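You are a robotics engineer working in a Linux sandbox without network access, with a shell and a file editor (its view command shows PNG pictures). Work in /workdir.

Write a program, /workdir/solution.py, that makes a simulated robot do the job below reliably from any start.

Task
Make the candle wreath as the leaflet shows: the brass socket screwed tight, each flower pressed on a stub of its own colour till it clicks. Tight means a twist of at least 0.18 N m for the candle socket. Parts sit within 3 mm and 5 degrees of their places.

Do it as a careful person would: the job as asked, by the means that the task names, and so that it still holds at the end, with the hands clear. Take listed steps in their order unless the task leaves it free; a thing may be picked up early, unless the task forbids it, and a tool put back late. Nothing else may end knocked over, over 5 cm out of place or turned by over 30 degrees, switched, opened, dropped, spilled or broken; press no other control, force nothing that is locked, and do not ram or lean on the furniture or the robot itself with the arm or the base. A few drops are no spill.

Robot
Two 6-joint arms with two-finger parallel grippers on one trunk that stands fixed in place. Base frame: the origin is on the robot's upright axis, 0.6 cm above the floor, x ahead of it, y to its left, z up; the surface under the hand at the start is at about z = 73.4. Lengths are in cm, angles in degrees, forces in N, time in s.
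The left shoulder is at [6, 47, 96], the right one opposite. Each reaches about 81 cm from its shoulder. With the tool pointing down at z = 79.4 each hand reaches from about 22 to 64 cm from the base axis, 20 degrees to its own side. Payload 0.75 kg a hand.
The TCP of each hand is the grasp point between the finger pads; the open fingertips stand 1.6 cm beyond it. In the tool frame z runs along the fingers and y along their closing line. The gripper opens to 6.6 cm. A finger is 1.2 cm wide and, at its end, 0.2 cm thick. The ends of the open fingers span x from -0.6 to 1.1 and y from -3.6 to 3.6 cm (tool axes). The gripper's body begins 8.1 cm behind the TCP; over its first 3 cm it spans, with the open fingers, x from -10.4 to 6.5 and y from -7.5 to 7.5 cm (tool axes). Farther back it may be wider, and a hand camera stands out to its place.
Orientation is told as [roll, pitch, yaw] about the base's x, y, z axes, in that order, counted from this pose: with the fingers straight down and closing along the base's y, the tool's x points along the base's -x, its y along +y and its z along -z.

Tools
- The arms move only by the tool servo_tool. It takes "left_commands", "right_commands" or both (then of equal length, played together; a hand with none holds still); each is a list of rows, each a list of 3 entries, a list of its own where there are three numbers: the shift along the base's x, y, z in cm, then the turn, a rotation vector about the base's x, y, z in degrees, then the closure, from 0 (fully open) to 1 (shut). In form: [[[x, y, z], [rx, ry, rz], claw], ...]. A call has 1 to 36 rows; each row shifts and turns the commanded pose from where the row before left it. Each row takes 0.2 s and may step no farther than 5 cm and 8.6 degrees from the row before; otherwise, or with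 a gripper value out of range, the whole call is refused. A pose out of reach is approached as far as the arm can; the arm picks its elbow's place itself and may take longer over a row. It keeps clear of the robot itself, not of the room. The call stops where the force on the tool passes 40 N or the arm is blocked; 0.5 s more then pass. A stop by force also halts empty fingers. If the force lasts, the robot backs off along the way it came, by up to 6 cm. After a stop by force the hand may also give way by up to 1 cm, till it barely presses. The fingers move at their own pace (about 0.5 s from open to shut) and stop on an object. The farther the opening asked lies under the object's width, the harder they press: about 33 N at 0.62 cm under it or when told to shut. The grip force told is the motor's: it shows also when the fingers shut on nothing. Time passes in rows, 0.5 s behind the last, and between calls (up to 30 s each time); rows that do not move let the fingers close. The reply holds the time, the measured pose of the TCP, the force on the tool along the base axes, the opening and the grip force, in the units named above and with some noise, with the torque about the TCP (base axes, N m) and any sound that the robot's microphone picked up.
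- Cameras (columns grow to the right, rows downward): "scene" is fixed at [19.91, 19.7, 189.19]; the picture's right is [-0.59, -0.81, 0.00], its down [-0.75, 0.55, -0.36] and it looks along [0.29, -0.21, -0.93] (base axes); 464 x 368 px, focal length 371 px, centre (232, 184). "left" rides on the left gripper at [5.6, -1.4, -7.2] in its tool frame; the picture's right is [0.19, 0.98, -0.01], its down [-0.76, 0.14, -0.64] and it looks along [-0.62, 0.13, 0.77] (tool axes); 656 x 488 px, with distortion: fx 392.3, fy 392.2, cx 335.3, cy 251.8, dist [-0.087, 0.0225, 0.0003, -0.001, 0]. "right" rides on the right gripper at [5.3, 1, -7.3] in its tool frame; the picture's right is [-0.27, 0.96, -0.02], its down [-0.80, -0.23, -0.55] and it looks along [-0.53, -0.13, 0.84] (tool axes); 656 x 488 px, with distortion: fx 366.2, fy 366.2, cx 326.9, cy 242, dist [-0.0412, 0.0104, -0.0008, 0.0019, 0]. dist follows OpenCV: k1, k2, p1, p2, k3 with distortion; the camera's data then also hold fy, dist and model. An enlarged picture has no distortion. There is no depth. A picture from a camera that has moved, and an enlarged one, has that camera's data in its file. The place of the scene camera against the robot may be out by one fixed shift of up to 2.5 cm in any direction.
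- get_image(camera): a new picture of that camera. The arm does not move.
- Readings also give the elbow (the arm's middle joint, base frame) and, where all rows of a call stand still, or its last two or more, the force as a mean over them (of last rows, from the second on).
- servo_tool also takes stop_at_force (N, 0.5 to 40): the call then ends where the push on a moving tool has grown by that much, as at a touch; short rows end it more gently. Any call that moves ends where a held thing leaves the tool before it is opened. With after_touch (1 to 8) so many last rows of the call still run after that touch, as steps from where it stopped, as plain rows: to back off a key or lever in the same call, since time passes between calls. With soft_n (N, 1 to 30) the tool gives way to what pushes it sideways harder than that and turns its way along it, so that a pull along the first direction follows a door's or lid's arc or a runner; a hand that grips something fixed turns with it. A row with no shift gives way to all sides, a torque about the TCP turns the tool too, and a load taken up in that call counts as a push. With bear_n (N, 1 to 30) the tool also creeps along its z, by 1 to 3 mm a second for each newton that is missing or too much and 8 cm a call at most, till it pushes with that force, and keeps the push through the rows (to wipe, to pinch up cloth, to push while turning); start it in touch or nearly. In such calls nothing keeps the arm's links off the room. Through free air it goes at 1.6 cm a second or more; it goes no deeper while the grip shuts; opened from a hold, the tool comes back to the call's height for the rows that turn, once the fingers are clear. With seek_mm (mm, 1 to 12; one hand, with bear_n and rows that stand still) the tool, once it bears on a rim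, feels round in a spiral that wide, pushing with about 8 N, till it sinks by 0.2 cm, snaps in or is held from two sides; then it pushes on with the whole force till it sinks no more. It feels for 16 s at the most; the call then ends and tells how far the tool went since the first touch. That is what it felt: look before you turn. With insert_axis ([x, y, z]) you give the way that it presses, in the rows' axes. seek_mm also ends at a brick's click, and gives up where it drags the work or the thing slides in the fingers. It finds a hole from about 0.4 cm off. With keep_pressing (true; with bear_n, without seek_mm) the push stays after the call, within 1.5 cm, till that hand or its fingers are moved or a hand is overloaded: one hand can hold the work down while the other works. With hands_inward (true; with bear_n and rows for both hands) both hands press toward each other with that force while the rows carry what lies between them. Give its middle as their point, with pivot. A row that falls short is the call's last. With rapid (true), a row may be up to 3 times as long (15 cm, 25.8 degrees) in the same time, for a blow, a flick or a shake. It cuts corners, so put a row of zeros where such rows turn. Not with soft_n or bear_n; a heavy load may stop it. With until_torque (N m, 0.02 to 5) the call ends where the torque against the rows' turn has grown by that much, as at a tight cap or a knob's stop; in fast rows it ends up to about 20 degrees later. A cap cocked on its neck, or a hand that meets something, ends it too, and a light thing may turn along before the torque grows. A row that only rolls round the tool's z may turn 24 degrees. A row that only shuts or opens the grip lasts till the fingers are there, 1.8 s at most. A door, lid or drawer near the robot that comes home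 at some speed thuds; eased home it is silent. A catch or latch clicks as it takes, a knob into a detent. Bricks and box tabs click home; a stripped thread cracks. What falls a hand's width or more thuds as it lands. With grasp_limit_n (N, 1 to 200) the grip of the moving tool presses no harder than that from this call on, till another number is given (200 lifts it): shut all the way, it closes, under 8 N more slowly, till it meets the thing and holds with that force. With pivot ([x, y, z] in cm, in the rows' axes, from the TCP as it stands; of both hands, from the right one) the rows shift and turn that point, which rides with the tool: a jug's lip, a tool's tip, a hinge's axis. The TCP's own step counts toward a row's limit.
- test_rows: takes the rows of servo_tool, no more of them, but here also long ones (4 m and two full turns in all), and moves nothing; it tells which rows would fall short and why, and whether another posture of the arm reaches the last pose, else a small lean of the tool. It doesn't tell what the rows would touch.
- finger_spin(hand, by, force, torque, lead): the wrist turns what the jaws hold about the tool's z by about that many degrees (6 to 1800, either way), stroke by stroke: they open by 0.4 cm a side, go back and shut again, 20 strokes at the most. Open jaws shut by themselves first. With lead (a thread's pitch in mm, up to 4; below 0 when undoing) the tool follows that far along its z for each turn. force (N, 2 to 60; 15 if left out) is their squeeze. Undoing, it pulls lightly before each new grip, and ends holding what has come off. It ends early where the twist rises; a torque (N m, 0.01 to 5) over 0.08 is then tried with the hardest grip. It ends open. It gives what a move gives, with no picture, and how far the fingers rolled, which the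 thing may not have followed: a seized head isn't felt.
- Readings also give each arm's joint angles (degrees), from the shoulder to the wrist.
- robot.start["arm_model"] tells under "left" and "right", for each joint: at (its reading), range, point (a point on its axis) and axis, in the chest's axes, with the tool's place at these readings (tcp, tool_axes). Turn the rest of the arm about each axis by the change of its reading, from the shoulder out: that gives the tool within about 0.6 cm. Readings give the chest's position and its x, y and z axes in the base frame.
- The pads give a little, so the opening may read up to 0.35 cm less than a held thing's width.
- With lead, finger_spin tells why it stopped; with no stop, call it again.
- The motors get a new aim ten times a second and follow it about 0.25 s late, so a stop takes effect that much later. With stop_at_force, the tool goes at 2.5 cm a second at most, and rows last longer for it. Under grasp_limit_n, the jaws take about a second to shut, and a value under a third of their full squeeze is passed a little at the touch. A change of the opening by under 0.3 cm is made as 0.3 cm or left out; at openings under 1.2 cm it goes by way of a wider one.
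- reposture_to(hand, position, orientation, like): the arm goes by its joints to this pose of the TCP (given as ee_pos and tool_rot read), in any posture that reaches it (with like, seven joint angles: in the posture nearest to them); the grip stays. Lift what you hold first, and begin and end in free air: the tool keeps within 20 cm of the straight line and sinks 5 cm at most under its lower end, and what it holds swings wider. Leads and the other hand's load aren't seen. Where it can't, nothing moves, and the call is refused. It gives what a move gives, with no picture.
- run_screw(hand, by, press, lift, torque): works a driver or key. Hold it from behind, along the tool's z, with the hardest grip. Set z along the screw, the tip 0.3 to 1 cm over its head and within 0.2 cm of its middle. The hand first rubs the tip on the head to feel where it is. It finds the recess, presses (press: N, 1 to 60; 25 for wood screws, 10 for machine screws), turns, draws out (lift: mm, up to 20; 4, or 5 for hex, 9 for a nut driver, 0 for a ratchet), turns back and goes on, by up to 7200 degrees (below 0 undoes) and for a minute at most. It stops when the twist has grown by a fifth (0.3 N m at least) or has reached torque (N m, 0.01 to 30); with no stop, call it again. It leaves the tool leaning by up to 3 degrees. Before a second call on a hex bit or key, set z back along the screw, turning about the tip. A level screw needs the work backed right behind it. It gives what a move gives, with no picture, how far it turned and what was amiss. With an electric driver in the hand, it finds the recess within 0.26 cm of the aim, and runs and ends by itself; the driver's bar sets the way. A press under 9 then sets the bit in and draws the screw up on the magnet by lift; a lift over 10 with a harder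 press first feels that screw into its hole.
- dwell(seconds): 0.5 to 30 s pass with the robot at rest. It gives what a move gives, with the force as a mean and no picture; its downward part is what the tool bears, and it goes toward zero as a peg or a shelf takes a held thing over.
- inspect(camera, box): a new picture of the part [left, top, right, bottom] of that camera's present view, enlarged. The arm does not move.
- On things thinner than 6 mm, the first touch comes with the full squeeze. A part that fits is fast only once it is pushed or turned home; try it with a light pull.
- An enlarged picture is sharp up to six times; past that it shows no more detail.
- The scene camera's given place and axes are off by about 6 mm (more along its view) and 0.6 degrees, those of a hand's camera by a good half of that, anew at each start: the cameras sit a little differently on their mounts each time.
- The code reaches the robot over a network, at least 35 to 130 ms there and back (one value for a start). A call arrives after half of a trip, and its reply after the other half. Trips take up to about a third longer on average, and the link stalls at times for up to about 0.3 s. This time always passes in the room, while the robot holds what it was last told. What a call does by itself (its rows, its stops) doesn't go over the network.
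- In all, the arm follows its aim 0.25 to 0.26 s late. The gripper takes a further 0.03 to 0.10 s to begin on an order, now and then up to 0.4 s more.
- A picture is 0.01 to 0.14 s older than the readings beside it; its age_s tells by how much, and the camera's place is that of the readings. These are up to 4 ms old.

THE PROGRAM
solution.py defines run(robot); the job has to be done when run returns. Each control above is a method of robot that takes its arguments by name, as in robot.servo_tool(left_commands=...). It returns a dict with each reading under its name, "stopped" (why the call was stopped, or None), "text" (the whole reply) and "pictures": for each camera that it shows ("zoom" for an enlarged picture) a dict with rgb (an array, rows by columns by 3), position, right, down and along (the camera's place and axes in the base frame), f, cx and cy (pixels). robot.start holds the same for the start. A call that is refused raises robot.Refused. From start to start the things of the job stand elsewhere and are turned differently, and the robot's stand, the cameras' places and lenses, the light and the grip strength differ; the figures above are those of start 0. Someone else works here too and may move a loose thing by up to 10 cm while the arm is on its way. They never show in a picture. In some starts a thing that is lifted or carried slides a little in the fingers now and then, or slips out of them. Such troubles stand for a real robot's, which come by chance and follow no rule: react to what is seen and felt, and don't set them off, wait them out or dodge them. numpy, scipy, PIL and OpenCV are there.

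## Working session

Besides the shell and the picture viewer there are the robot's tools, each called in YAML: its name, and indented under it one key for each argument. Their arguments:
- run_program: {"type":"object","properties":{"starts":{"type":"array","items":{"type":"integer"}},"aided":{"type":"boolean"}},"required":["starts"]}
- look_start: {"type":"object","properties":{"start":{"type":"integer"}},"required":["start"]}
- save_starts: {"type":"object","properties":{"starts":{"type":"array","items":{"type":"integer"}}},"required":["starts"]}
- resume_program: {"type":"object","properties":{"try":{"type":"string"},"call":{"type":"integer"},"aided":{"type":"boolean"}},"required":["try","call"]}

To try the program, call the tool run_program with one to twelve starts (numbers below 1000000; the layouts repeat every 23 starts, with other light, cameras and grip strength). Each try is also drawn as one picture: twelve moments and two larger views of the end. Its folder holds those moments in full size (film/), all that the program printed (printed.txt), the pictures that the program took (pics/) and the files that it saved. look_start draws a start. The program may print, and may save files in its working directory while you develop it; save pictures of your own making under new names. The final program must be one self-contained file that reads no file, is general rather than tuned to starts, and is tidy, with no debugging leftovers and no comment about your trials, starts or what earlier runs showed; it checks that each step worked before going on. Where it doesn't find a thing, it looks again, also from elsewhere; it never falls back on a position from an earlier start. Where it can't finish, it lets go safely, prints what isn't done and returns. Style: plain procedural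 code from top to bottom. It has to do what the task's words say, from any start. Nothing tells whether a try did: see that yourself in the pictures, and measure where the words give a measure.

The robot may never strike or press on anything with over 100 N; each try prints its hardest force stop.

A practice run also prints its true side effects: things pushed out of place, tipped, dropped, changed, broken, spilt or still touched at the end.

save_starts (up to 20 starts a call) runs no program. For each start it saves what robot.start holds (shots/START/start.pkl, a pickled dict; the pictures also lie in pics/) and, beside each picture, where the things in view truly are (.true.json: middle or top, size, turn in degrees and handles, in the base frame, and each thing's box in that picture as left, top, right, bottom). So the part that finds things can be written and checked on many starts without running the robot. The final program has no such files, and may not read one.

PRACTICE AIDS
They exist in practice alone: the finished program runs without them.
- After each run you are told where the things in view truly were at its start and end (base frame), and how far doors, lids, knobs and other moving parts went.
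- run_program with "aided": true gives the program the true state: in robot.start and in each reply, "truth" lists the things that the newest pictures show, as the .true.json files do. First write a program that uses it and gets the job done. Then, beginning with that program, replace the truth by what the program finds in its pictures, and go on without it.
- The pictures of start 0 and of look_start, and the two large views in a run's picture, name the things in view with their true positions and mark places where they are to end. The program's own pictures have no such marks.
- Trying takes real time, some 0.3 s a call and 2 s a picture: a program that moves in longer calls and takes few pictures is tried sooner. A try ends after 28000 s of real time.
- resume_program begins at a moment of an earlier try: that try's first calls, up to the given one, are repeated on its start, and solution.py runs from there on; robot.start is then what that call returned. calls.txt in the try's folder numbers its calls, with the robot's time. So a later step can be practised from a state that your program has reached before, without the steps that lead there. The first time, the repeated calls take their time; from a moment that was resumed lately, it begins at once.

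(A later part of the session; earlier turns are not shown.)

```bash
    """What each grip costs at the seat. The socket is screwed along the wrist's axis; a flower's stem should be in view."""
    model = job["kit"][kind]
    grips = model["grips"]
    if kind == "socket":
        return np.where((length(grips[:, :2, 3]) < 0.05) & (grips[:, 2, 2] < -0.999), 0, np.inf)
    if "flower" in kind:
        return np.where(grips[:, 2, 0] < -0.35, 0, 8)
    return np.where(model["poor"] < 5, 0, np.inf)


def fit_part(job, step):
    """Bring a step's part to its seat, or take it anew where it is, and make it fast."""
    kind, part = step["kind"], step.get("part")
    extra = seat_costs(job, kind)
    if part and entered(job, part, step):
        carries = cheapest_chain(job, dict(part, lift=0), [], [(part["pose"], 0, 0)], extra, [part])[1]
        if not carries:
            raise Trouble("no hand gets at the %s" % kind)
        carry = dict(carries[0], goal=part["pose"])
        grasp(job, part, carry)
    else:
        parts = [step.pop("part")] if part else [each for each in loose_parts(job) if each["kind"] == kind]
        if not parts:
            raise Trouble("no %s is in sight" % kind)
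        carry = fetch(job, parts, [(job["base"]["pose"] @ step["seat"], step["lift"], 0)], extra)
        bring_over(job, carry["arm"], carry["goal"], step["lift"])
    arm, seat = carry["arm"], inverse(job["base"]["pose"]) @ carry["goal"]
    part, home = arm["load"], tool_for(arm, carry["goal"])
    hover = reach(arm, home @ shift(-Z * HOVER))
    arm["booked"] = [reach(arm, home), hover, raised(arm, hover)]
    take_post(job, other(job, arm), moved(shift(Z * step["entry"]) @ carry["goal"], part["solid"]["skin"][::10]), part)
    arm["booked"] = []
    if "seat" not in part:
        job["heard"] = ""
        measure_load(job, arm, watch_step(job, step, step["lift"]))
        enter(job, arm, step, seat)
        step["part"] = part
        part.update(seat=seat, lift=step["lift"])
    if kind == "socket":
        screw_down(job, arm, step)
    else:
        press_home(job, arm, step, seat)
    if arm["load"]:
        open_hand(job, arm, carry["loose"])
    withdraw(job, arm)
    amiss = check(job, step)
    if amiss:
        raise Trouble("the %s %s" % (kind, amiss))


E
cat > src/90_main.py <<'E'
# ---------------------------------------------------------------- the job


def swept_by_base(job, thing, start, end):
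    """How near the base's rim comes to a thing while it slides from one point to another."""
    points = (moved(thing["pose"], thing["solid"]["skin"][::3]) - start)[:, :2]
    way = (end - start)[:2]
    along = np.clip(points @ way / max(way @ way, 1e-9), 0, 1)
    return length(points - along[:, None] * way).min() - BASE_RADIUS * job["size"]


def choose_berth(job, inset):
    """A place for the base that a hand reaches from straight above, at least inset from the board's front edge."""
    home, board = job["base"]["pose"], job["board"]["pose"]

    def cost(end):
        far = min(length((end - place(arm["mount"]))[:2]) for arm in job["arms"])
        overhang = STUB_CIRCLE * job["size"] - BOARD_HALF[0] * job["size"] - moved(inverse(board), end)[0]
        in_the_way = sum(swept_by_base(job, part, place(home), end) < 1 for part in loose_parts(job))
        return max(far - 55, 0) + 12 * max(far - 58, 0) + 4 * in_the_way + 5 * (overhang > 0) + length(end - place(home)) / 20

    ends = place(home) + grid(np.arange(0, (inset - BOARD_HALF[0]) * job["size"], -0.4), np.arange(-14, 14, 0.4)) @ board[:3, :3].T
    ends = [end for end in ends if swept_by_base(job, job["board"], place(home), end) > 0.6]
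    return shift(min(ends, key=cost) - place(home)) @ home


def slide_base(job, berth):
    """Take the base by its slot and slide it over the board."""
    base = job["base"]
    for _ in range(3):
        off = untwist(inverse(berth) @ base["pose"])
        if (length(off[:2]) < 0.9 and abs(off[5]) < 10) or any(part["kind"] == "bow" for part in fitted_parts(job)):
            return
        for part in loose_parts(job):
            if swept_by_base(job, part, place(base["pose"]), place(berth)) < 0.8:
                set_aside(job, part)
        carries = cheapest_chain(job, base, [], [(berth, 0, 0)], 0.0, fitted_parts(job))[1]
        if not carries:
            make_room(job, base, [(berth, 0, 0)], 0.0, 0)
            continue
        arm = carries[0]["arm"]
        grasp(job, base, carries[0])
        for _ in range(2):
            move(job, arm, tool_for(arm, berth), 0.4)
        put_base(job, standing([*base["pose"][:2, 3], berth[2, 3]], heading(base["pose"][:3, 0])))
        open_hand(job, arm, carries[0]["loose"])
        withdraw(job, arm)
        watch(job, moved(base["pose"], -X * STUB_CIRCLE), 9, [arm])
    raise Trouble("the base does not slide to its place")


def leaflet_steps(job):
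    """The steps in the leaflet's order. Each stub's colour is read from the scene picture."""
    size, home = job["size"], job["base"]["pose"]
    job["berth"], steady = choose_berth(job, 3), choose_berth(job, STUB_CIRCLE)
    stubs = [toward(angle) * STUB_CIRCLE for angle in sorted(STUB_ANGLES, key=lambda angle: abs(wrapped(angle)))]
    shafts = moved(home, (np.array(stubs)[:, None] + np.outer(np.arange(1, 3.3, 0.2), Z)) * size)
    pinkness = (likeness(job["mosaic"], shafts, "pink") - likeness(job["mosaic"], shafts, "yellow")).mean(1)
    rows = [("ring", np.eye(4), STUD_TOP, 3.2, job["berth"]),
            ("socket", shift(Z * RING_FLOOR), STUD_TOP - RING_FLOOR, 3.0, job["berth"])]
    rows += [("arc", standing(toward(angle) * STUB_CIRCLE, angle), STUB_SHOULDER, 4.8, steady) for angle in (45, -45, 135, -135)]
    for kind, pink in (("pink flower", True), ("yellow flower", False)):
        rows += [(kind, shift(stub + Z * STUB_SHOULDER), STUB_TOP - STUB_SHOULDER, 3.0, steady)
                 for stub, hue in zip(stubs, pinkness) if (hue > np.median(pinkness)) == pink]
    rows += [("bow", standing(-X * SLOT_OUT + Z * (SLOT_TOP - 1.09), 90), 1.09, 3.0, home),
             ("candle", shift(Z * (RING_FLOOR + SOCKET_FLOOR)), 1.82, 3.6, home),
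             ("chimney", shift(Z * RING_FLOOR), 1.09, 11.5, home)]
    return [{"kind": kind, "seat": shift(place(seat) * (size - 1)) @ seat, "entry": entry * size, "lift": lift, "berth": berth}
            for kind, seat, entry, lift, berth in rows]


def do_step(job, step):
    """Carry out a step. After any trouble, let go, look the whole table over and try again."""
    for _ in range(6):
        try:
            slide_base(job, step["berth"])
            return fit_part(job, step)
        except Trouble as trouble:
            print("Trying again:", trouble)
        clear_hands(job)
        survey(job, scene_mosaic(job))
    raise Trouble("the %s could not be fitted" % step["kind"])


def run(robot):
    job, steps = new_job(robot), [{"kind": "whole wreath"}]
    try:
        survey(job, begin(job))
        steps = leaflet_steps(job)
        while steps:
            do_step(job, steps[0])
            steps.pop(0)
        clear_hands(job)
        print("The wreath is done.")
    except (Trouble, robot.Refused) as trouble:
        print("Stopped: %s. Not done: %s." % (trouble, ", ".join(step["kind"] for step in steps)))
E
python3 - <<'E'
def sub(p,a,b,n=1):
    s=open(p).read(); assert a in s,(p,a); open(p,'w').write(s.replace(a,b) if n==0 else s.replace(a,b,n))
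import os; os.chdir('/workdir')
sub('src/80_fitting.py','''("berth").

''','''("berth").

TIGHT = 0.18

''')
sub('src/45_room.py','def gap(job, hulls, tree):','def gap(job, hulls, tree, grounded=True):')
sub('src/45_room.py','if corners[:, 2].min() <','if grounded and corners[:, 2].min() <')
p='src/65_watching.py'
sub(p,'''def watch(job, middle, radius=6.0):
    """Both hands look''','''def watch(job, middle, radius, arms=None):
    """The hands nearby look''')
sub(p,'for arm in job["arms"]]\n    clear','for arm in job["arms"] if length(place(arm["tool"]) - middle) < 40]\n    clear')
s=open(p).read().replace(', arms=None',''); open(p,'w').write(s)
sub('src/80_fitting.py',', 9, [arm])',', 9)'); sub('src/90_main.py',', 9, [arm])',', 9)')
sub(p,'''    for part in fitted_parts(job):
        part["pose"] = pose @ part["seat"]''','''    for part in fitted_parts(job):
        if not any(part is arm["load"] for arm in job["arms"]):
            part["pose"] = pose @ part["seat"]''')
E
python3 build.py; python3 -c "
from lib import *
for h in SIDES: print(place(SHOULDERS[h]@links(parked({'hand':h}))[2]))"
```

```text
[  7.9836036   24.32730713 105.74494318]
[  7.9836036  -24.32730713 105.74494318]
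```

```bash
cd /workdir && wc -l src/*.py && cat build.py
```

```text
  102 src/10_geometry.py
   89 src/20_solids.py
  104 src/25_models.py
  166 src/30_vision.py
  202 src/40_arms.py
  141 src/45_room.py
  141 src/50_calibration.py
  165 src/60_grips.py
  151 src/62_finding.py
   74 src/65_watching.py
  181 src/70_handling.py
  172 src/80_fitting.py
   96 src/90_main.py
 1784 total
import glob,sys
txt=''.join(open(f).read() for f in sorted(glob.glob('/workdir/src/*.py')))
open('/workdir/lib.py','w').write(txt)
if len(sys.argv)>1:
    open('/workdir/solution.py','w').write(txt.rstrip('\n')+'\n'+''.join('\n\n'+open(f).read() for f in sys.argv[1:] if f!='final'))
```

```bash
cd /workdir && cat src/10_geometry.py src/20_solids.py src/25_models.py
```

```text
"""Assemble the candle wreath with two arms.

Lengths are in cm and angles in degrees; poses are 4x4 matrices in the base frame.
"""
import cv2
import numpy as np
from scipy import ndimage
from scipy.optimize import least_squares
from scipy.spatial import ConvexHull, cKDTree
from scipy.spatial.transform import Rotation

# ---------------------------------------------------------------- geometry

X, Y, Z = np.eye(3)


def unit(v):
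    v = np.asarray(v, float)
    return v / np.maximum(np.linalg.norm(v, axis=-1, keepdims=True), 1e-12)


def length(v):
    return np.linalg.norm(v, axis=-1)


def heading(v):
    return np.degrees(np.arctan2(v[1], v[0]))


def toward(angle):
    return np.array([np.cos(np.radians(angle)), np.sin(np.radians(angle)), 0.0])


def wrapped(angle):
    return (angle + 180.0) % 360.0 - 180.0


def angle_between(a, b):
    return np.degrees(np.arccos(np.clip(unit(a) @ unit(b), -1, 1)))


def shift(v):
    pose = np.eye(4)
    pose[:3, 3] = v
    return pose


def turn(vector, about=None):
    """The turn by a rotation vector, about the origin or a given point."""
    pose = np.eye(4)
    pose[:3, :3] = cv2.Rodrigues(np.radians(np.asarray(vector, float)))[0]
    if about is not None:
        pose[:3, 3] = about - pose[:3, :3] @ about
    return pose


def turn_vector(pose):
    return Rotation.from_matrix(pose[:3, :3]).as_rotvec(degrees=True)


def turn_onto(a, b, about=None):
    """The shortest turn that takes direction a to direction b."""
    return turn(unit(np.cross(a, b)) * angle_between(a, b), about)


def twist(six):
    pose = turn(six[3:6])
    pose[:3, 3] = six[:3]
    return pose


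def untwist(pose):
    return np.r_[pose[:3, 3], turn_vector(pose)]


def inverse(pose):
    return np.linalg.inv(pose)


def moved(pose, points):
    return np.asarray(points, float) @ pose[:3, :3].T + pose[:3, 3]


def place(pose):
    return pose[:3, 3].copy()


def standing(position, yaw=0.0):
    return shift(position) @ turn(Z * yaw)


def grid(xs, ys):
    return np.stack(np.meshgrid(xs, ys, [0.0], indexing="ij"), axis=-1).reshape(-1, 3)


def patch(radius, step):
    """Level shifts that fill a circle."""
    steps = np.arange(-np.ceil(radius / step), np.ceil(radius / step) + 1) * step
    shifts = grid(steps, steps)
    return shifts[length(shifts) <= steps[-1]]


# ---------------------------------------------------------------- solids
# A solid holds triangles (for hiding), points on its edges with the normals of the two faces
# that meet there (for outlines), and painted points on its skin (for colour and clearance).

PAINTS = ["wood", "brass", "foot", "green", "pink", "yellow", "purple", "cream", "glass", "other"]


def loft(rings, paints, step=0.3):
    """The solid spanned by polygons of equal corner count; one paint, or one for each band."""
    a = np.asarray(rings, float)
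    b = np.roll(a, -1, axis=1)
    names = [paints] * (len(a) - 1) if isinstance(paints, str) else paints
    paint = np.repeat([PAINTS.index(name) for name in names], a.shape[1]).reshape(len(a) - 1, -1)
    cross = np.cross(b[1:] - a[:-1], a[1:] - b[:-1])
    normal = unit(cross)
    start = np.r_[a[1:-1], a[:-1]].reshape(-1, 3)
    span = np.r_[b[1:-1], a[1:]].reshape(-1, 3) - start
    one = np.r_[normal[:-1], normal].reshape(-1, 3)
    two = np.r_[normal[1:], np.roll(normal, 1, axis=1)].reshape(-1, 3)
    bend = (one * two).sum(1)
    sharp = (bend < 0.6) | np.r_[paint[:-1] != paint[1:], paint < 0].ravel()
    count = np.where(sharp | (bend < 0.9999), np.ceil(length(span) / step - 1e-6), 0).astype(int)
    i = np.repeat(np.arange(len(count)), count)
    along = (np.arange(len(i)) - (np.cumsum(count) - count)[i] + 0.5) / count[i]
    quads = np.stack([a[:-1], b[:-1], b[1:], a[1:]], axis=2).reshape(-1, 4, 3)
    faces = np.r_[quads[:, :3], quads[:, [0, 2, 3]]]
    faces = faces[length(np.cross(faces[:, 1] - faces[:, 0], faces[:, 2] - faces[:, 0])) > 1e-6]
    area = np.cumsum(length(cross).ravel() / 2)
    k = np.arange(int(area[-1] / step ** 2) + 1)
    j = np.searchsorted(area, (k + 0.5) * area[-1] / len(k))
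    u, v = (k * 0.7549 % 1)[:, None], (k * 0.5698 % 1)[:, None]
    q = quads[j]
    skin = (q[:, 0] * (1 - u) + q[:, 1] * u) * (1 - v) + (q[:, 3] * (1 - u) + q[:, 2] * u) * v
    return {"faces": faces, "edge": start[i] + span[i] * along[:, None], "span": span[i] / count[i, None],
            "one": one[i], "two": two[i], "sharp": sharp[i],
            "skin": skin, "normal": normal.reshape(-1, 3)[j], "paint": paint.ravel()[j]}


def lathe(profile, paints, sides=32, step=0.3):
    """A solid of revolution about z from (radius, height) pairs."""
    circle = np.array([toward(360.0 * (k + 0.5) / sides) for k in range(sides)])
    return loft([circle * radius + Z * height for radius, height in profile], paints, step)


def prism(corners, low, high, paint, step=0.3):
    """An upright prism over a convex, counter-clockwise polygon."""
    ring = np.c_[corners, np.zeros(len(corners))]
    middle = np.tile(ring.mean(0), (len(ring), 1))
    return loft([middle + Z * low, ring + Z * low, ring + Z * high, middle + Z * high], paint, step)


def rectangle(x0, x1, y0, y1):
    return np.array([[x0, y0], [x1, y0], [x1, y1], [x0, y1]], float)


def posed(solid, pose):
    out = dict(solid, span=solid["span"] @ pose[:3, :3].T)
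    for key in ("faces", "edge", "skin"):
        out[key] = moved(pose, solid[key])
    for key in ("one", "two", "normal"):
        out[key] = unit(solid[key] @ inverse(pose[:3, :3]))
    return out


def scaled(solid, size):
    return posed(solid, np.diag([size, size, size, 1.0]))


def joined(solids):
    return {key: np.concatenate([solid[key] for solid in solids]) for key in solids[0]}


def hull(points):
    """The convex hull of points: its corners, triangles and bounding planes."""
    found = ConvexHull(points)
    return {"corners": found.points[found.vertices], "faces": found.points[found.simplices],
            "planes": np.unique(found.equations.round(6), axis=0)}


def block(x0, x1, y0, y1, z0, z1):
    return np.array([[x, y, z] for x in (x0, x1) for y in (y0, y1) for z in (z0, z1)], float)


def outermost(points):
    """A few points that span nearly the same hull as all of them."""
    ways = [toward(angle) * np.cos(rise) + Z * np.sin(rise) for angle in range(0, 360, 30) for rise in (-1.2, -0.3, 0.3, 1.2)]
    return points[np.unique((points @ np.transpose(ways)).argmax(0))]


# ---------------------------------------------------------------- the kit, at its nominal size

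BASE_RADIUS, BASE_THICKNESS, STUB_CIRCLE, SLOT_OUT = 12.205, 1.54, 8.02, 11.12
STUB_SHOULDER, STUB_TOP, STUD_TOP, SLOT_TOP = 2.34, 3.47, 1.58, 1.33
RING_FLOOR, SOCKET_FLOOR, CHIMNEY_HEIGHT = 0.22, 1.84, 10.45
STUB_ANGLES = 22.5 + 45.0 * np.arange(8)
BOARD_HALF, BOARD_THICKNESS = np.array([15.03, 43.97]), 1.04


def slot_block(x, y, height):
    steps = [(x, y, 0), (x, y, height), (0.34, 1.045, height), (0.34, 1.045, 0)]
    return loft([np.c_[rectangle(-x, x, -y, y), [z] * 4] for x, y, z in steps], "wood")


def base_disc():
    return lathe([(BASE_RADIUS, -BASE_THICKNESS), (BASE_RADIUS, 0), (0, 0)], "wood", 120, 0.7)


def base_solid():
    """The wooden base; its origin is the foot of the stud and its slot lies toward -x."""
    stub = lathe([(0, 0), (0.48, 0), (0.48, STUB_SHOULDER), (0.3, STUB_SHOULDER), (0.3, 3.23), (0.18, STUB_TOP),
                  (0, STUB_TOP)], "other", 16)
    stud = lathe([(0, 0), (0.35, 0), (0.35, STUD_TOP), (0, STUD_TOP)], "other", 16)
    stubs = [posed(stub, shift(toward(angle) * STUB_CIRCLE)) for angle in STUB_ANGLES]
    return joined([base_disc(), stud, posed(slot_block(0.78, 1.585, SLOT_TOP), shift(-X * SLOT_OUT))] + stubs)


def board_fittings():
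    peg = lathe([(0.28, 0), (0.28, 0.8), (0, 0.8)], "wood", 12)
    cup = lathe([(1.8, 0), (1.8, 1.17), (1.19, 1.17), (1.19, 0)], "wood")
    pegs = [posed(peg, shift([0.49, side * (17.54 + 7.3 * k), 0])) for side in (-1, 1) for k in range(4)]
    return joined(pegs + [posed(cup, shift([-8.52, -18.05, 0])), posed(slot_block(1.1, 1.8, 1.42), shift([-8.5, 36.5, 0]))])


def board_solid():
    """The work board with its pegs and holders; its origin is the middle of its top."""
    x, y = BOARD_HALF
    return joined([prism(rectangle(-x, x, -y, y), -BOARD_THICKNESS, 0, "other", 1.0), board_fittings()])


def leaflet_solid():
    """The leaflet, leaning back behind the board, in the board's frame."""
    card = prism(rectangle(0, 0.4, -21.1, 21.1), 0, 30.2, "other", 0.7)
    return posed(card, shift([15.6, 0, -0.5]) @ turn(Y * 30.3))


def ring_solid():
    profile = [(0.47, RING_FLOOR), (0.47, 0), (2.905, 0), (2.905, RING_FLOOR), (2.905, 1.31), (2.64, 1.31), (2.64, RING_FLOOR)]
    return lathe(profile + profile[:2], ["foot"] * 3 + ["brass"] * 5, 40)


def socket_solid():
    profile = [(0, 1.5), (0.36, 1.5), (0.36, 0), (1.6, 0), (1.6, 1.87), (1.6, 3.66), (1.19, 3.66), (1.19, SOCKET_FLOOR),
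               (0, SOCKET_FLOOR)]
    return lathe(profile, ["foot"] * 4 + ["brass"] * 4, 12)


def arc_solid():
    """A quarter of the wreath; its origin lies under its middle and its outer side toward +x."""
    section = np.array([(6.21, 0), (6.21, 2.1), (9.83, 2.1), (9.83, 0)])
    rings = [section[:, :1] * toward(angle) + section[:, 1:] * Z for angle in np.linspace(-44.2, 44.2, 15)]
    body = loft([np.tile(rings[0].mean(0), (4, 1))] + rings + [np.tile(rings[-1].mean(0), (4, 1))], "green")
    hole = lathe([(0.66, 2.101), (0.56, 2.101), (0.56, 0), (0.66, 0)], "other", 16, 0.2)
    holes = [posed(hole, shift(toward(angle) * STUB_CIRCLE)) for angle in (-22.5, 22.5)]
    return posed(joined([body] + holes), shift(-X * STUB_CIRCLE))


def flower_solid(colour):
    stem = [(0, 1.1), (0.32, 1.1), (0.32, 0), (0.88, 0), (0.92, 1.31), (1.6, 1.69), (1.3, 1.98)]
    petals = [(1.84, 2.23), (1.2, 2.48), (1.76, 2.73), (0.9, 2.77), (1.24, 2.97), (0.616, 2.99)]
    return lathe(stem + petals + [(0.35, 3.18), (0, 3.22)], ["green"] * 6 + [colour] * 6 + ["other"] * 2, 24)


def slab(corners, half, bevel):
    """A piece of the bow: a convex, counter-clockwise polygon in the x-z plane, with bevelled edges."""
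    outer = np.array(corners, float)
    inward = unit(np.roll(outer, -1, 0) - outer)[:, ::-1] * [-1, 1]
    mitre = inward + np.roll(inward, 1, 0)
    inner = outer + bevel * mitre / (mitre * inward).sum(1)[:, None]
    middle = outer * 0 + outer.mean(0)
    layers = [(middle, -half), (inner, -half), (outer, bevel - half), (outer, half - bevel), (inner, half), (middle, half)]
    return posed(loft([np.c_[ring, [y] * len(ring)] for ring, y in layers], "purple", 0.25), turn(X * 90))


def bow_solid():
    wing = slab([(0.5, 2.9), (2.56, 2.26), (3.0, 3.38), (2.56, 4.6), (0.5, 3.75)], 0.515, 0.13)
    tail = slab([(0.5, 1.87), (1.02, 1.13), (2.07, 1.2), (0.5, 3.14)], 0.27, 0.02)
    knot = [(0.48, 1.1), (0.68, 1.35), (0.68, 3.8), (0.48, 4.05)]
    knot = slab(knot + [(-x, z) for x, z in knot[::-1]], 0.6, 0.2)
    steps = [(0, 0, 0), (0.87, 0.19, 0), (1.005, 0.313, 0.14), (1.005, 0.313, 1.09), (0, 0, 1.09)]
    tab = loft([np.c_[rectangle(-x, x, -y, y), [z] * 4] for x, y, z in steps], "purple", 0.2)
    return joined([knot, tab] + [posed(piece, turn(Z * angle)) for piece in (wing, tail) for angle in (0, 180)])


def candle_solid():
    body = [(0, 0), (0.98, 0), (1.105, 0.12), (1.105, 5.95), (0.915, 6.18), (0.2, 6.18)]
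    return lathe(body + [(0.457, 6.8), (0.11, 7.98), (0, 7.98)], ["cream"] * 5 + ["brass"] * 3, 24)


def chimney_solid():
    profile = [(2.27, CHIMNEY_HEIGHT), (2.27, 0), (2.5, 0), (2.5, CHIMNEY_HEIGHT)]
    return lathe(profile + profile[:2], "glass", 40)
```

```bash
cd /workdir && cat src/30_vision.py
```

```text
# ---------------------------------------------------------------- fitting solids to pictures
# A view holds a picture ("rgb"), its camera's pose and pinhole ("f", "c") and the triangles of
# whatever is known to stand in the way ("screens").


def as_view(picture):
    pose = shift(picture["position"])
    axes = np.array([picture["right"], picture["down"], picture["along"]], float).T
    pose[:3, :3] = Rotation.from_matrix(axes).as_matrix()
    return {"rgb": np.asarray(picture["rgb"], np.uint8), "pose": pose, "f": float(picture["f"]),
            "c": np.array([picture["cx"], picture["cy"]], float) - 0.5, "screens": np.zeros((0, 3, 3))}


def project(view, points):
    local = (np.asarray(points, float) - view["pose"][:3, 3]) @ view["pose"][:3, :3]
    return view["f"] * local[..., :2] / np.maximum(local[..., 2:], 1e-3) + view["c"]


def on_level(view, pixels, height):
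    """Where the rays through these pixels meet a level plane."""
    flat = (np.asarray(pixels, float) - view["c"]) / view["f"]
    rays = np.concatenate([flat, np.ones_like(flat[..., :1])], axis=-1) @ view["pose"][:3, :3].T
    eye = place(view["pose"])
    return eye + rays * (height - eye[2]) / np.minimum(rays[..., 2:], -1e-3)


def in_picture(view, pixels, border=2):
    rows, columns = view["rgb"].shape[:2]
    return np.all((pixels >= border) & (pixels <= [columns - 1 - border, rows - 1 - border]), axis=-1)


def sample(image, pixels):
    count = pixels.size // 2
    values = cv2.remap(image, np.resize(pixels.astype(np.float32), (count // 256 + 1, 256, 2)), None, cv2.INTER_LINEAR)
    return values.reshape(-1, *image.shape[2:])[:count].reshape(pixels.shape[:-1] + image.shape[2:])


def hidden(eye, points, faces, slack=0.12):
    """Which points lie behind any of the triangles."""
    if not len(faces) or not len(points):
        return np.zeros(len(points), bool)
    rays = points - eye
    rays = rays * (1 - slack / length(rays))[:, None]
    corners = faces - eye
    middle = corners.mean(1)
    radius = length(corners - middle[:, None]).max(1)
    axis = unit(unit(rays).mean(0))
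    cone = np.arccos(np.clip((unit(rays) @ axis).min(), -1, 1))
    spread = np.where(radius < length(middle), np.arcsin(np.minimum(radius / length(middle), 1)), np.pi)
    a, b, c = corners[np.arccos(np.clip(unit(middle) @ axis, -1, 1)) < cone + spread].transpose(1, 0, 2)
    volume = (np.cross(a, b) * c).sum(1)
    volume = np.where(np.abs(volume) < 1e-9, 1e-9, volume)[:, None]
    rays = rays.astype(np.float32)
    u, v, w = (rays @ (np.cross(p, q) / volume).T.astype(np.float32) for p, q in ((b, c), (c, a), (a, b)))
    return ((u > 0) & (v > 0) & (w > 0) & (u + v + w > 1)).any(1)


def outline(solid, pose, view):
    """The visible edge points of a solid, with their normals in the picture and their lengths."""
    eye = moved(inverse(pose), place(view["pose"]))
    look = unit(eye - solid["edge"])
    one, two = (look * solid["one"]).sum(1), (look * solid["two"]).sum(1)
    i = np.flatnonzero((one * two < 0) | (solid["sharp"] & (one > 0.08) & (two > 0.08)))
    i = i[in_picture(view, project(view, moved(pose, solid["edge"][i])))]
    i = i[~hidden(eye, solid["edge"][i] + 0.02 * unit(solid["one"][i] + solid["two"][i]), solid["faces"])]
    i = i[~hidden(place(view["pose"]), moved(pose, solid["edge"][i]), view["screens"])]
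    points = moved(pose, solid["edge"][i])
    run = project(view, points + 0.01 * solid["span"][i] @ pose[:3, :3].T) - project(view, points)
    weight = length(np.cross(solid["span"][i], look[i])) * np.where(one[i] * two[i] < 0, 1.0, 0.6)
    return points, unit(run[:, ::-1] * [1, -1]), np.minimum(weight, 0.3)


def close_up(view, points, margin, detail):
    """The part of a view around these points, at no more than detail pixels a cm, with its edge maps."""
    per_cm = view["f"] / length(points.mean(0) - place(view["pose"]))
    pixels = project(view, points)
    size = np.array(view["rgb"].shape[1::-1])
    low = np.clip(pixels.min(0) - margin * per_cm - 6, 0, size - 16).astype(int)
    high = np.clip(pixels.max(0) + margin * per_cm + 6, low + 16, size).astype(int)
    rgb = view["rgb"][low[1]:high[1], low[0]:high[0]]
    factor = min(1.0, max(detail / per_cm, 8 / (high - low).min()))
    if factor < 1:
        rgb = cv2.resize(rgb, None, fx=factor, fy=factor, interpolation=cv2.INTER_AREA)
    lab = cv2.cvtColor(rgb.astype(np.float32) / 255, cv2.COLOR_RGB2Lab) * np.float32([0.7, 1, 1])
    lab = cv2.GaussianBlur(lab, (0, 0), 0.7)
    gx, gy = cv2.Scharr(lab, cv2.CV_32F, 1, 0) / 32, cv2.Scharr(lab, cv2.CV_32F, 0, 1) / 32
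    xx, yy, xy = (gx * gx).sum(2), (gy * gy).sum(2), (gx * gy).sum(2)
    edges = np.dstack([xx - yy, 2 * xy])
    faint = np.float32(np.clip(8 * np.percentile(xx + yy, 30), 0.3, 1.5))
    return dict(view, rgb=rgb, f=view["f"] * factor, c=(view["c"] - low + 0.5) * factor - 0.5,
                per_cm=per_cm * factor, edges=edges, ways=edges / (xx + yy + faint)[..., None])


def edge_response(field, pixels, normals):
    """How much of an edge with these normals the field has at these pixels (points by trials)."""
    value = sample(field, pixels)
    nx, ny = normals[:, :1], normals[:, 1:]
    return value[..., 0] * (nx * nx - ny * ny) + value[..., 1] * 2 * nx * ny


def sweep(view, solid, pose, shifts):
    """How well a solid's outline lies on the picture's edges, for each of these shifts."""
    points, normals, weight = outline(solid, pose, view)
    if len(points) < 5:
        return np.zeros(len(shifts))
    return weight @ edge_response(view["ways"], project(view, points[:, None] + shifts), normals) / weight.sum()


def edges_near(view, pixels, normals, reach):
    """The offsets along the normals at which the picture has edges, and how clear these are."""
    steps = np.arange(-np.ceil(reach) - 1, np.ceil(reach) + 1.1, 0.5)
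    across = pixels[:, None] + steps[None, :, None] * normals[:, None]
    height = ndimage.gaussian_filter1d(np.sqrt(np.maximum(edge_response(view["edges"], across, normals), 0)), 1.0)
    left, mid, right = height[:, :-2], height[:, 1:-1], height[:, 2:]
    clear = np.maximum(edge_response(view["ways"], across[:, 1:-1], normals), 0) ** 2 * ((mid > left) & (mid >= right))
    clear *= np.minimum(1, 2.5 * mid / (ndimage.maximum_filter1d(mid, 15) + 1e-6)) ** 2
    offsets = steps[1:-1] + np.clip(0.25 * (right - left) / np.maximum(2 * mid - left - right, 1e-6), -0.25, 0.25)
    top = np.argsort(-clear, axis=1)[:, :5]
    return np.take_along_axis(offsets, top, 1), np.take_along_axis(clear, top, 1)


def fit(solid, pose, views, spread, frame=None, reach=0.4, detail=45, expected=None):
    """Refine a solid's pose on the edges of the views.

    spread tells how far it may lie from the expected pose: three shifts and three turns in the axes of
    frame and, if given, a change of size. reach is how far the outline may be off at first.
    Returns the pose, the share of the outline found in each view and the covariance in frame's axes.
    """
    spread = np.maximum(np.r_[spread, 0.0][:7], 1e-6)
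    frame = shift(place(pose)) if frame is None else frame
    back = inverse(frame)
    state = np.zeros(7) if expected is None else np.r_[untwist(back @ pose @ inverse(expected) @ frame), 0]
    corners = solid["skin"][::max(1, len(solid["skin"]) // 200)]
    shares, stiffness = np.zeros(len(views)), np.diag(spread ** -2.0)
    while True:
        last = reach * detail <= 3.01
        terms = []
        for k, whole in enumerate(views):
            view = close_up(whole, moved(pose, corners), 2 * reach + 0.4, min(detail, max(14, 7 / reach)))
            points, normals, weight = outline(solid, pose, view)
            if len(points) < 5:
                continue
            pixels = project(view, points)
            width = max(reach * view["per_cm"], 2.5)
            local = moved(back, points)
            nudged = [moved(twist(step), local) for step in np.eye(6) * 1e-3] + [local * 1.001]
            slope = np.array([((project(view, moved(frame, p)) - pixels) * normals).sum(1) * 1e3 for p in nudged]).T
            terms.append((k, slope, *edges_near(view, pixels, normals, 1.5 * width), weight, width))
        change = np.zeros(7)
        for blur in np.geomspace(0.7, 0.3, 8):
            stiffness, pull = np.diag(spread ** -2.0), -state / spread ** 2
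            for k, slope, offsets, clear, weight, width in terms:
                miss = (offsets - (slope @ change)[:, None]) / width
                match = clear * np.exp(-0.5 * (miss / blur) ** 2)
                match *= (weight / (match.sum(1) + 0.15) / (blur * width) ** 2 * 3)[:, None]
                stiffness = stiffness + slope.T @ (slope * match.sum(1)[:, None])
                pull = pull + slope.T @ (match * offsets).sum(1)
                shares[k] = weight @ (np.sqrt(clear) * np.exp(-2 * miss ** 2)).max(1) / weight.sum()
            change = np.linalg.solve(stiffness, pull)
        state += change
        pose = frame @ twist(change) @ np.diag([1 + change[6]] * 3 + [1]) @ back @ pose
        if last:
            return pose, shares, np.linalg.inv(stiffness)[:6, :6]
        reach = max(reach / 2, 3 / detail)
```

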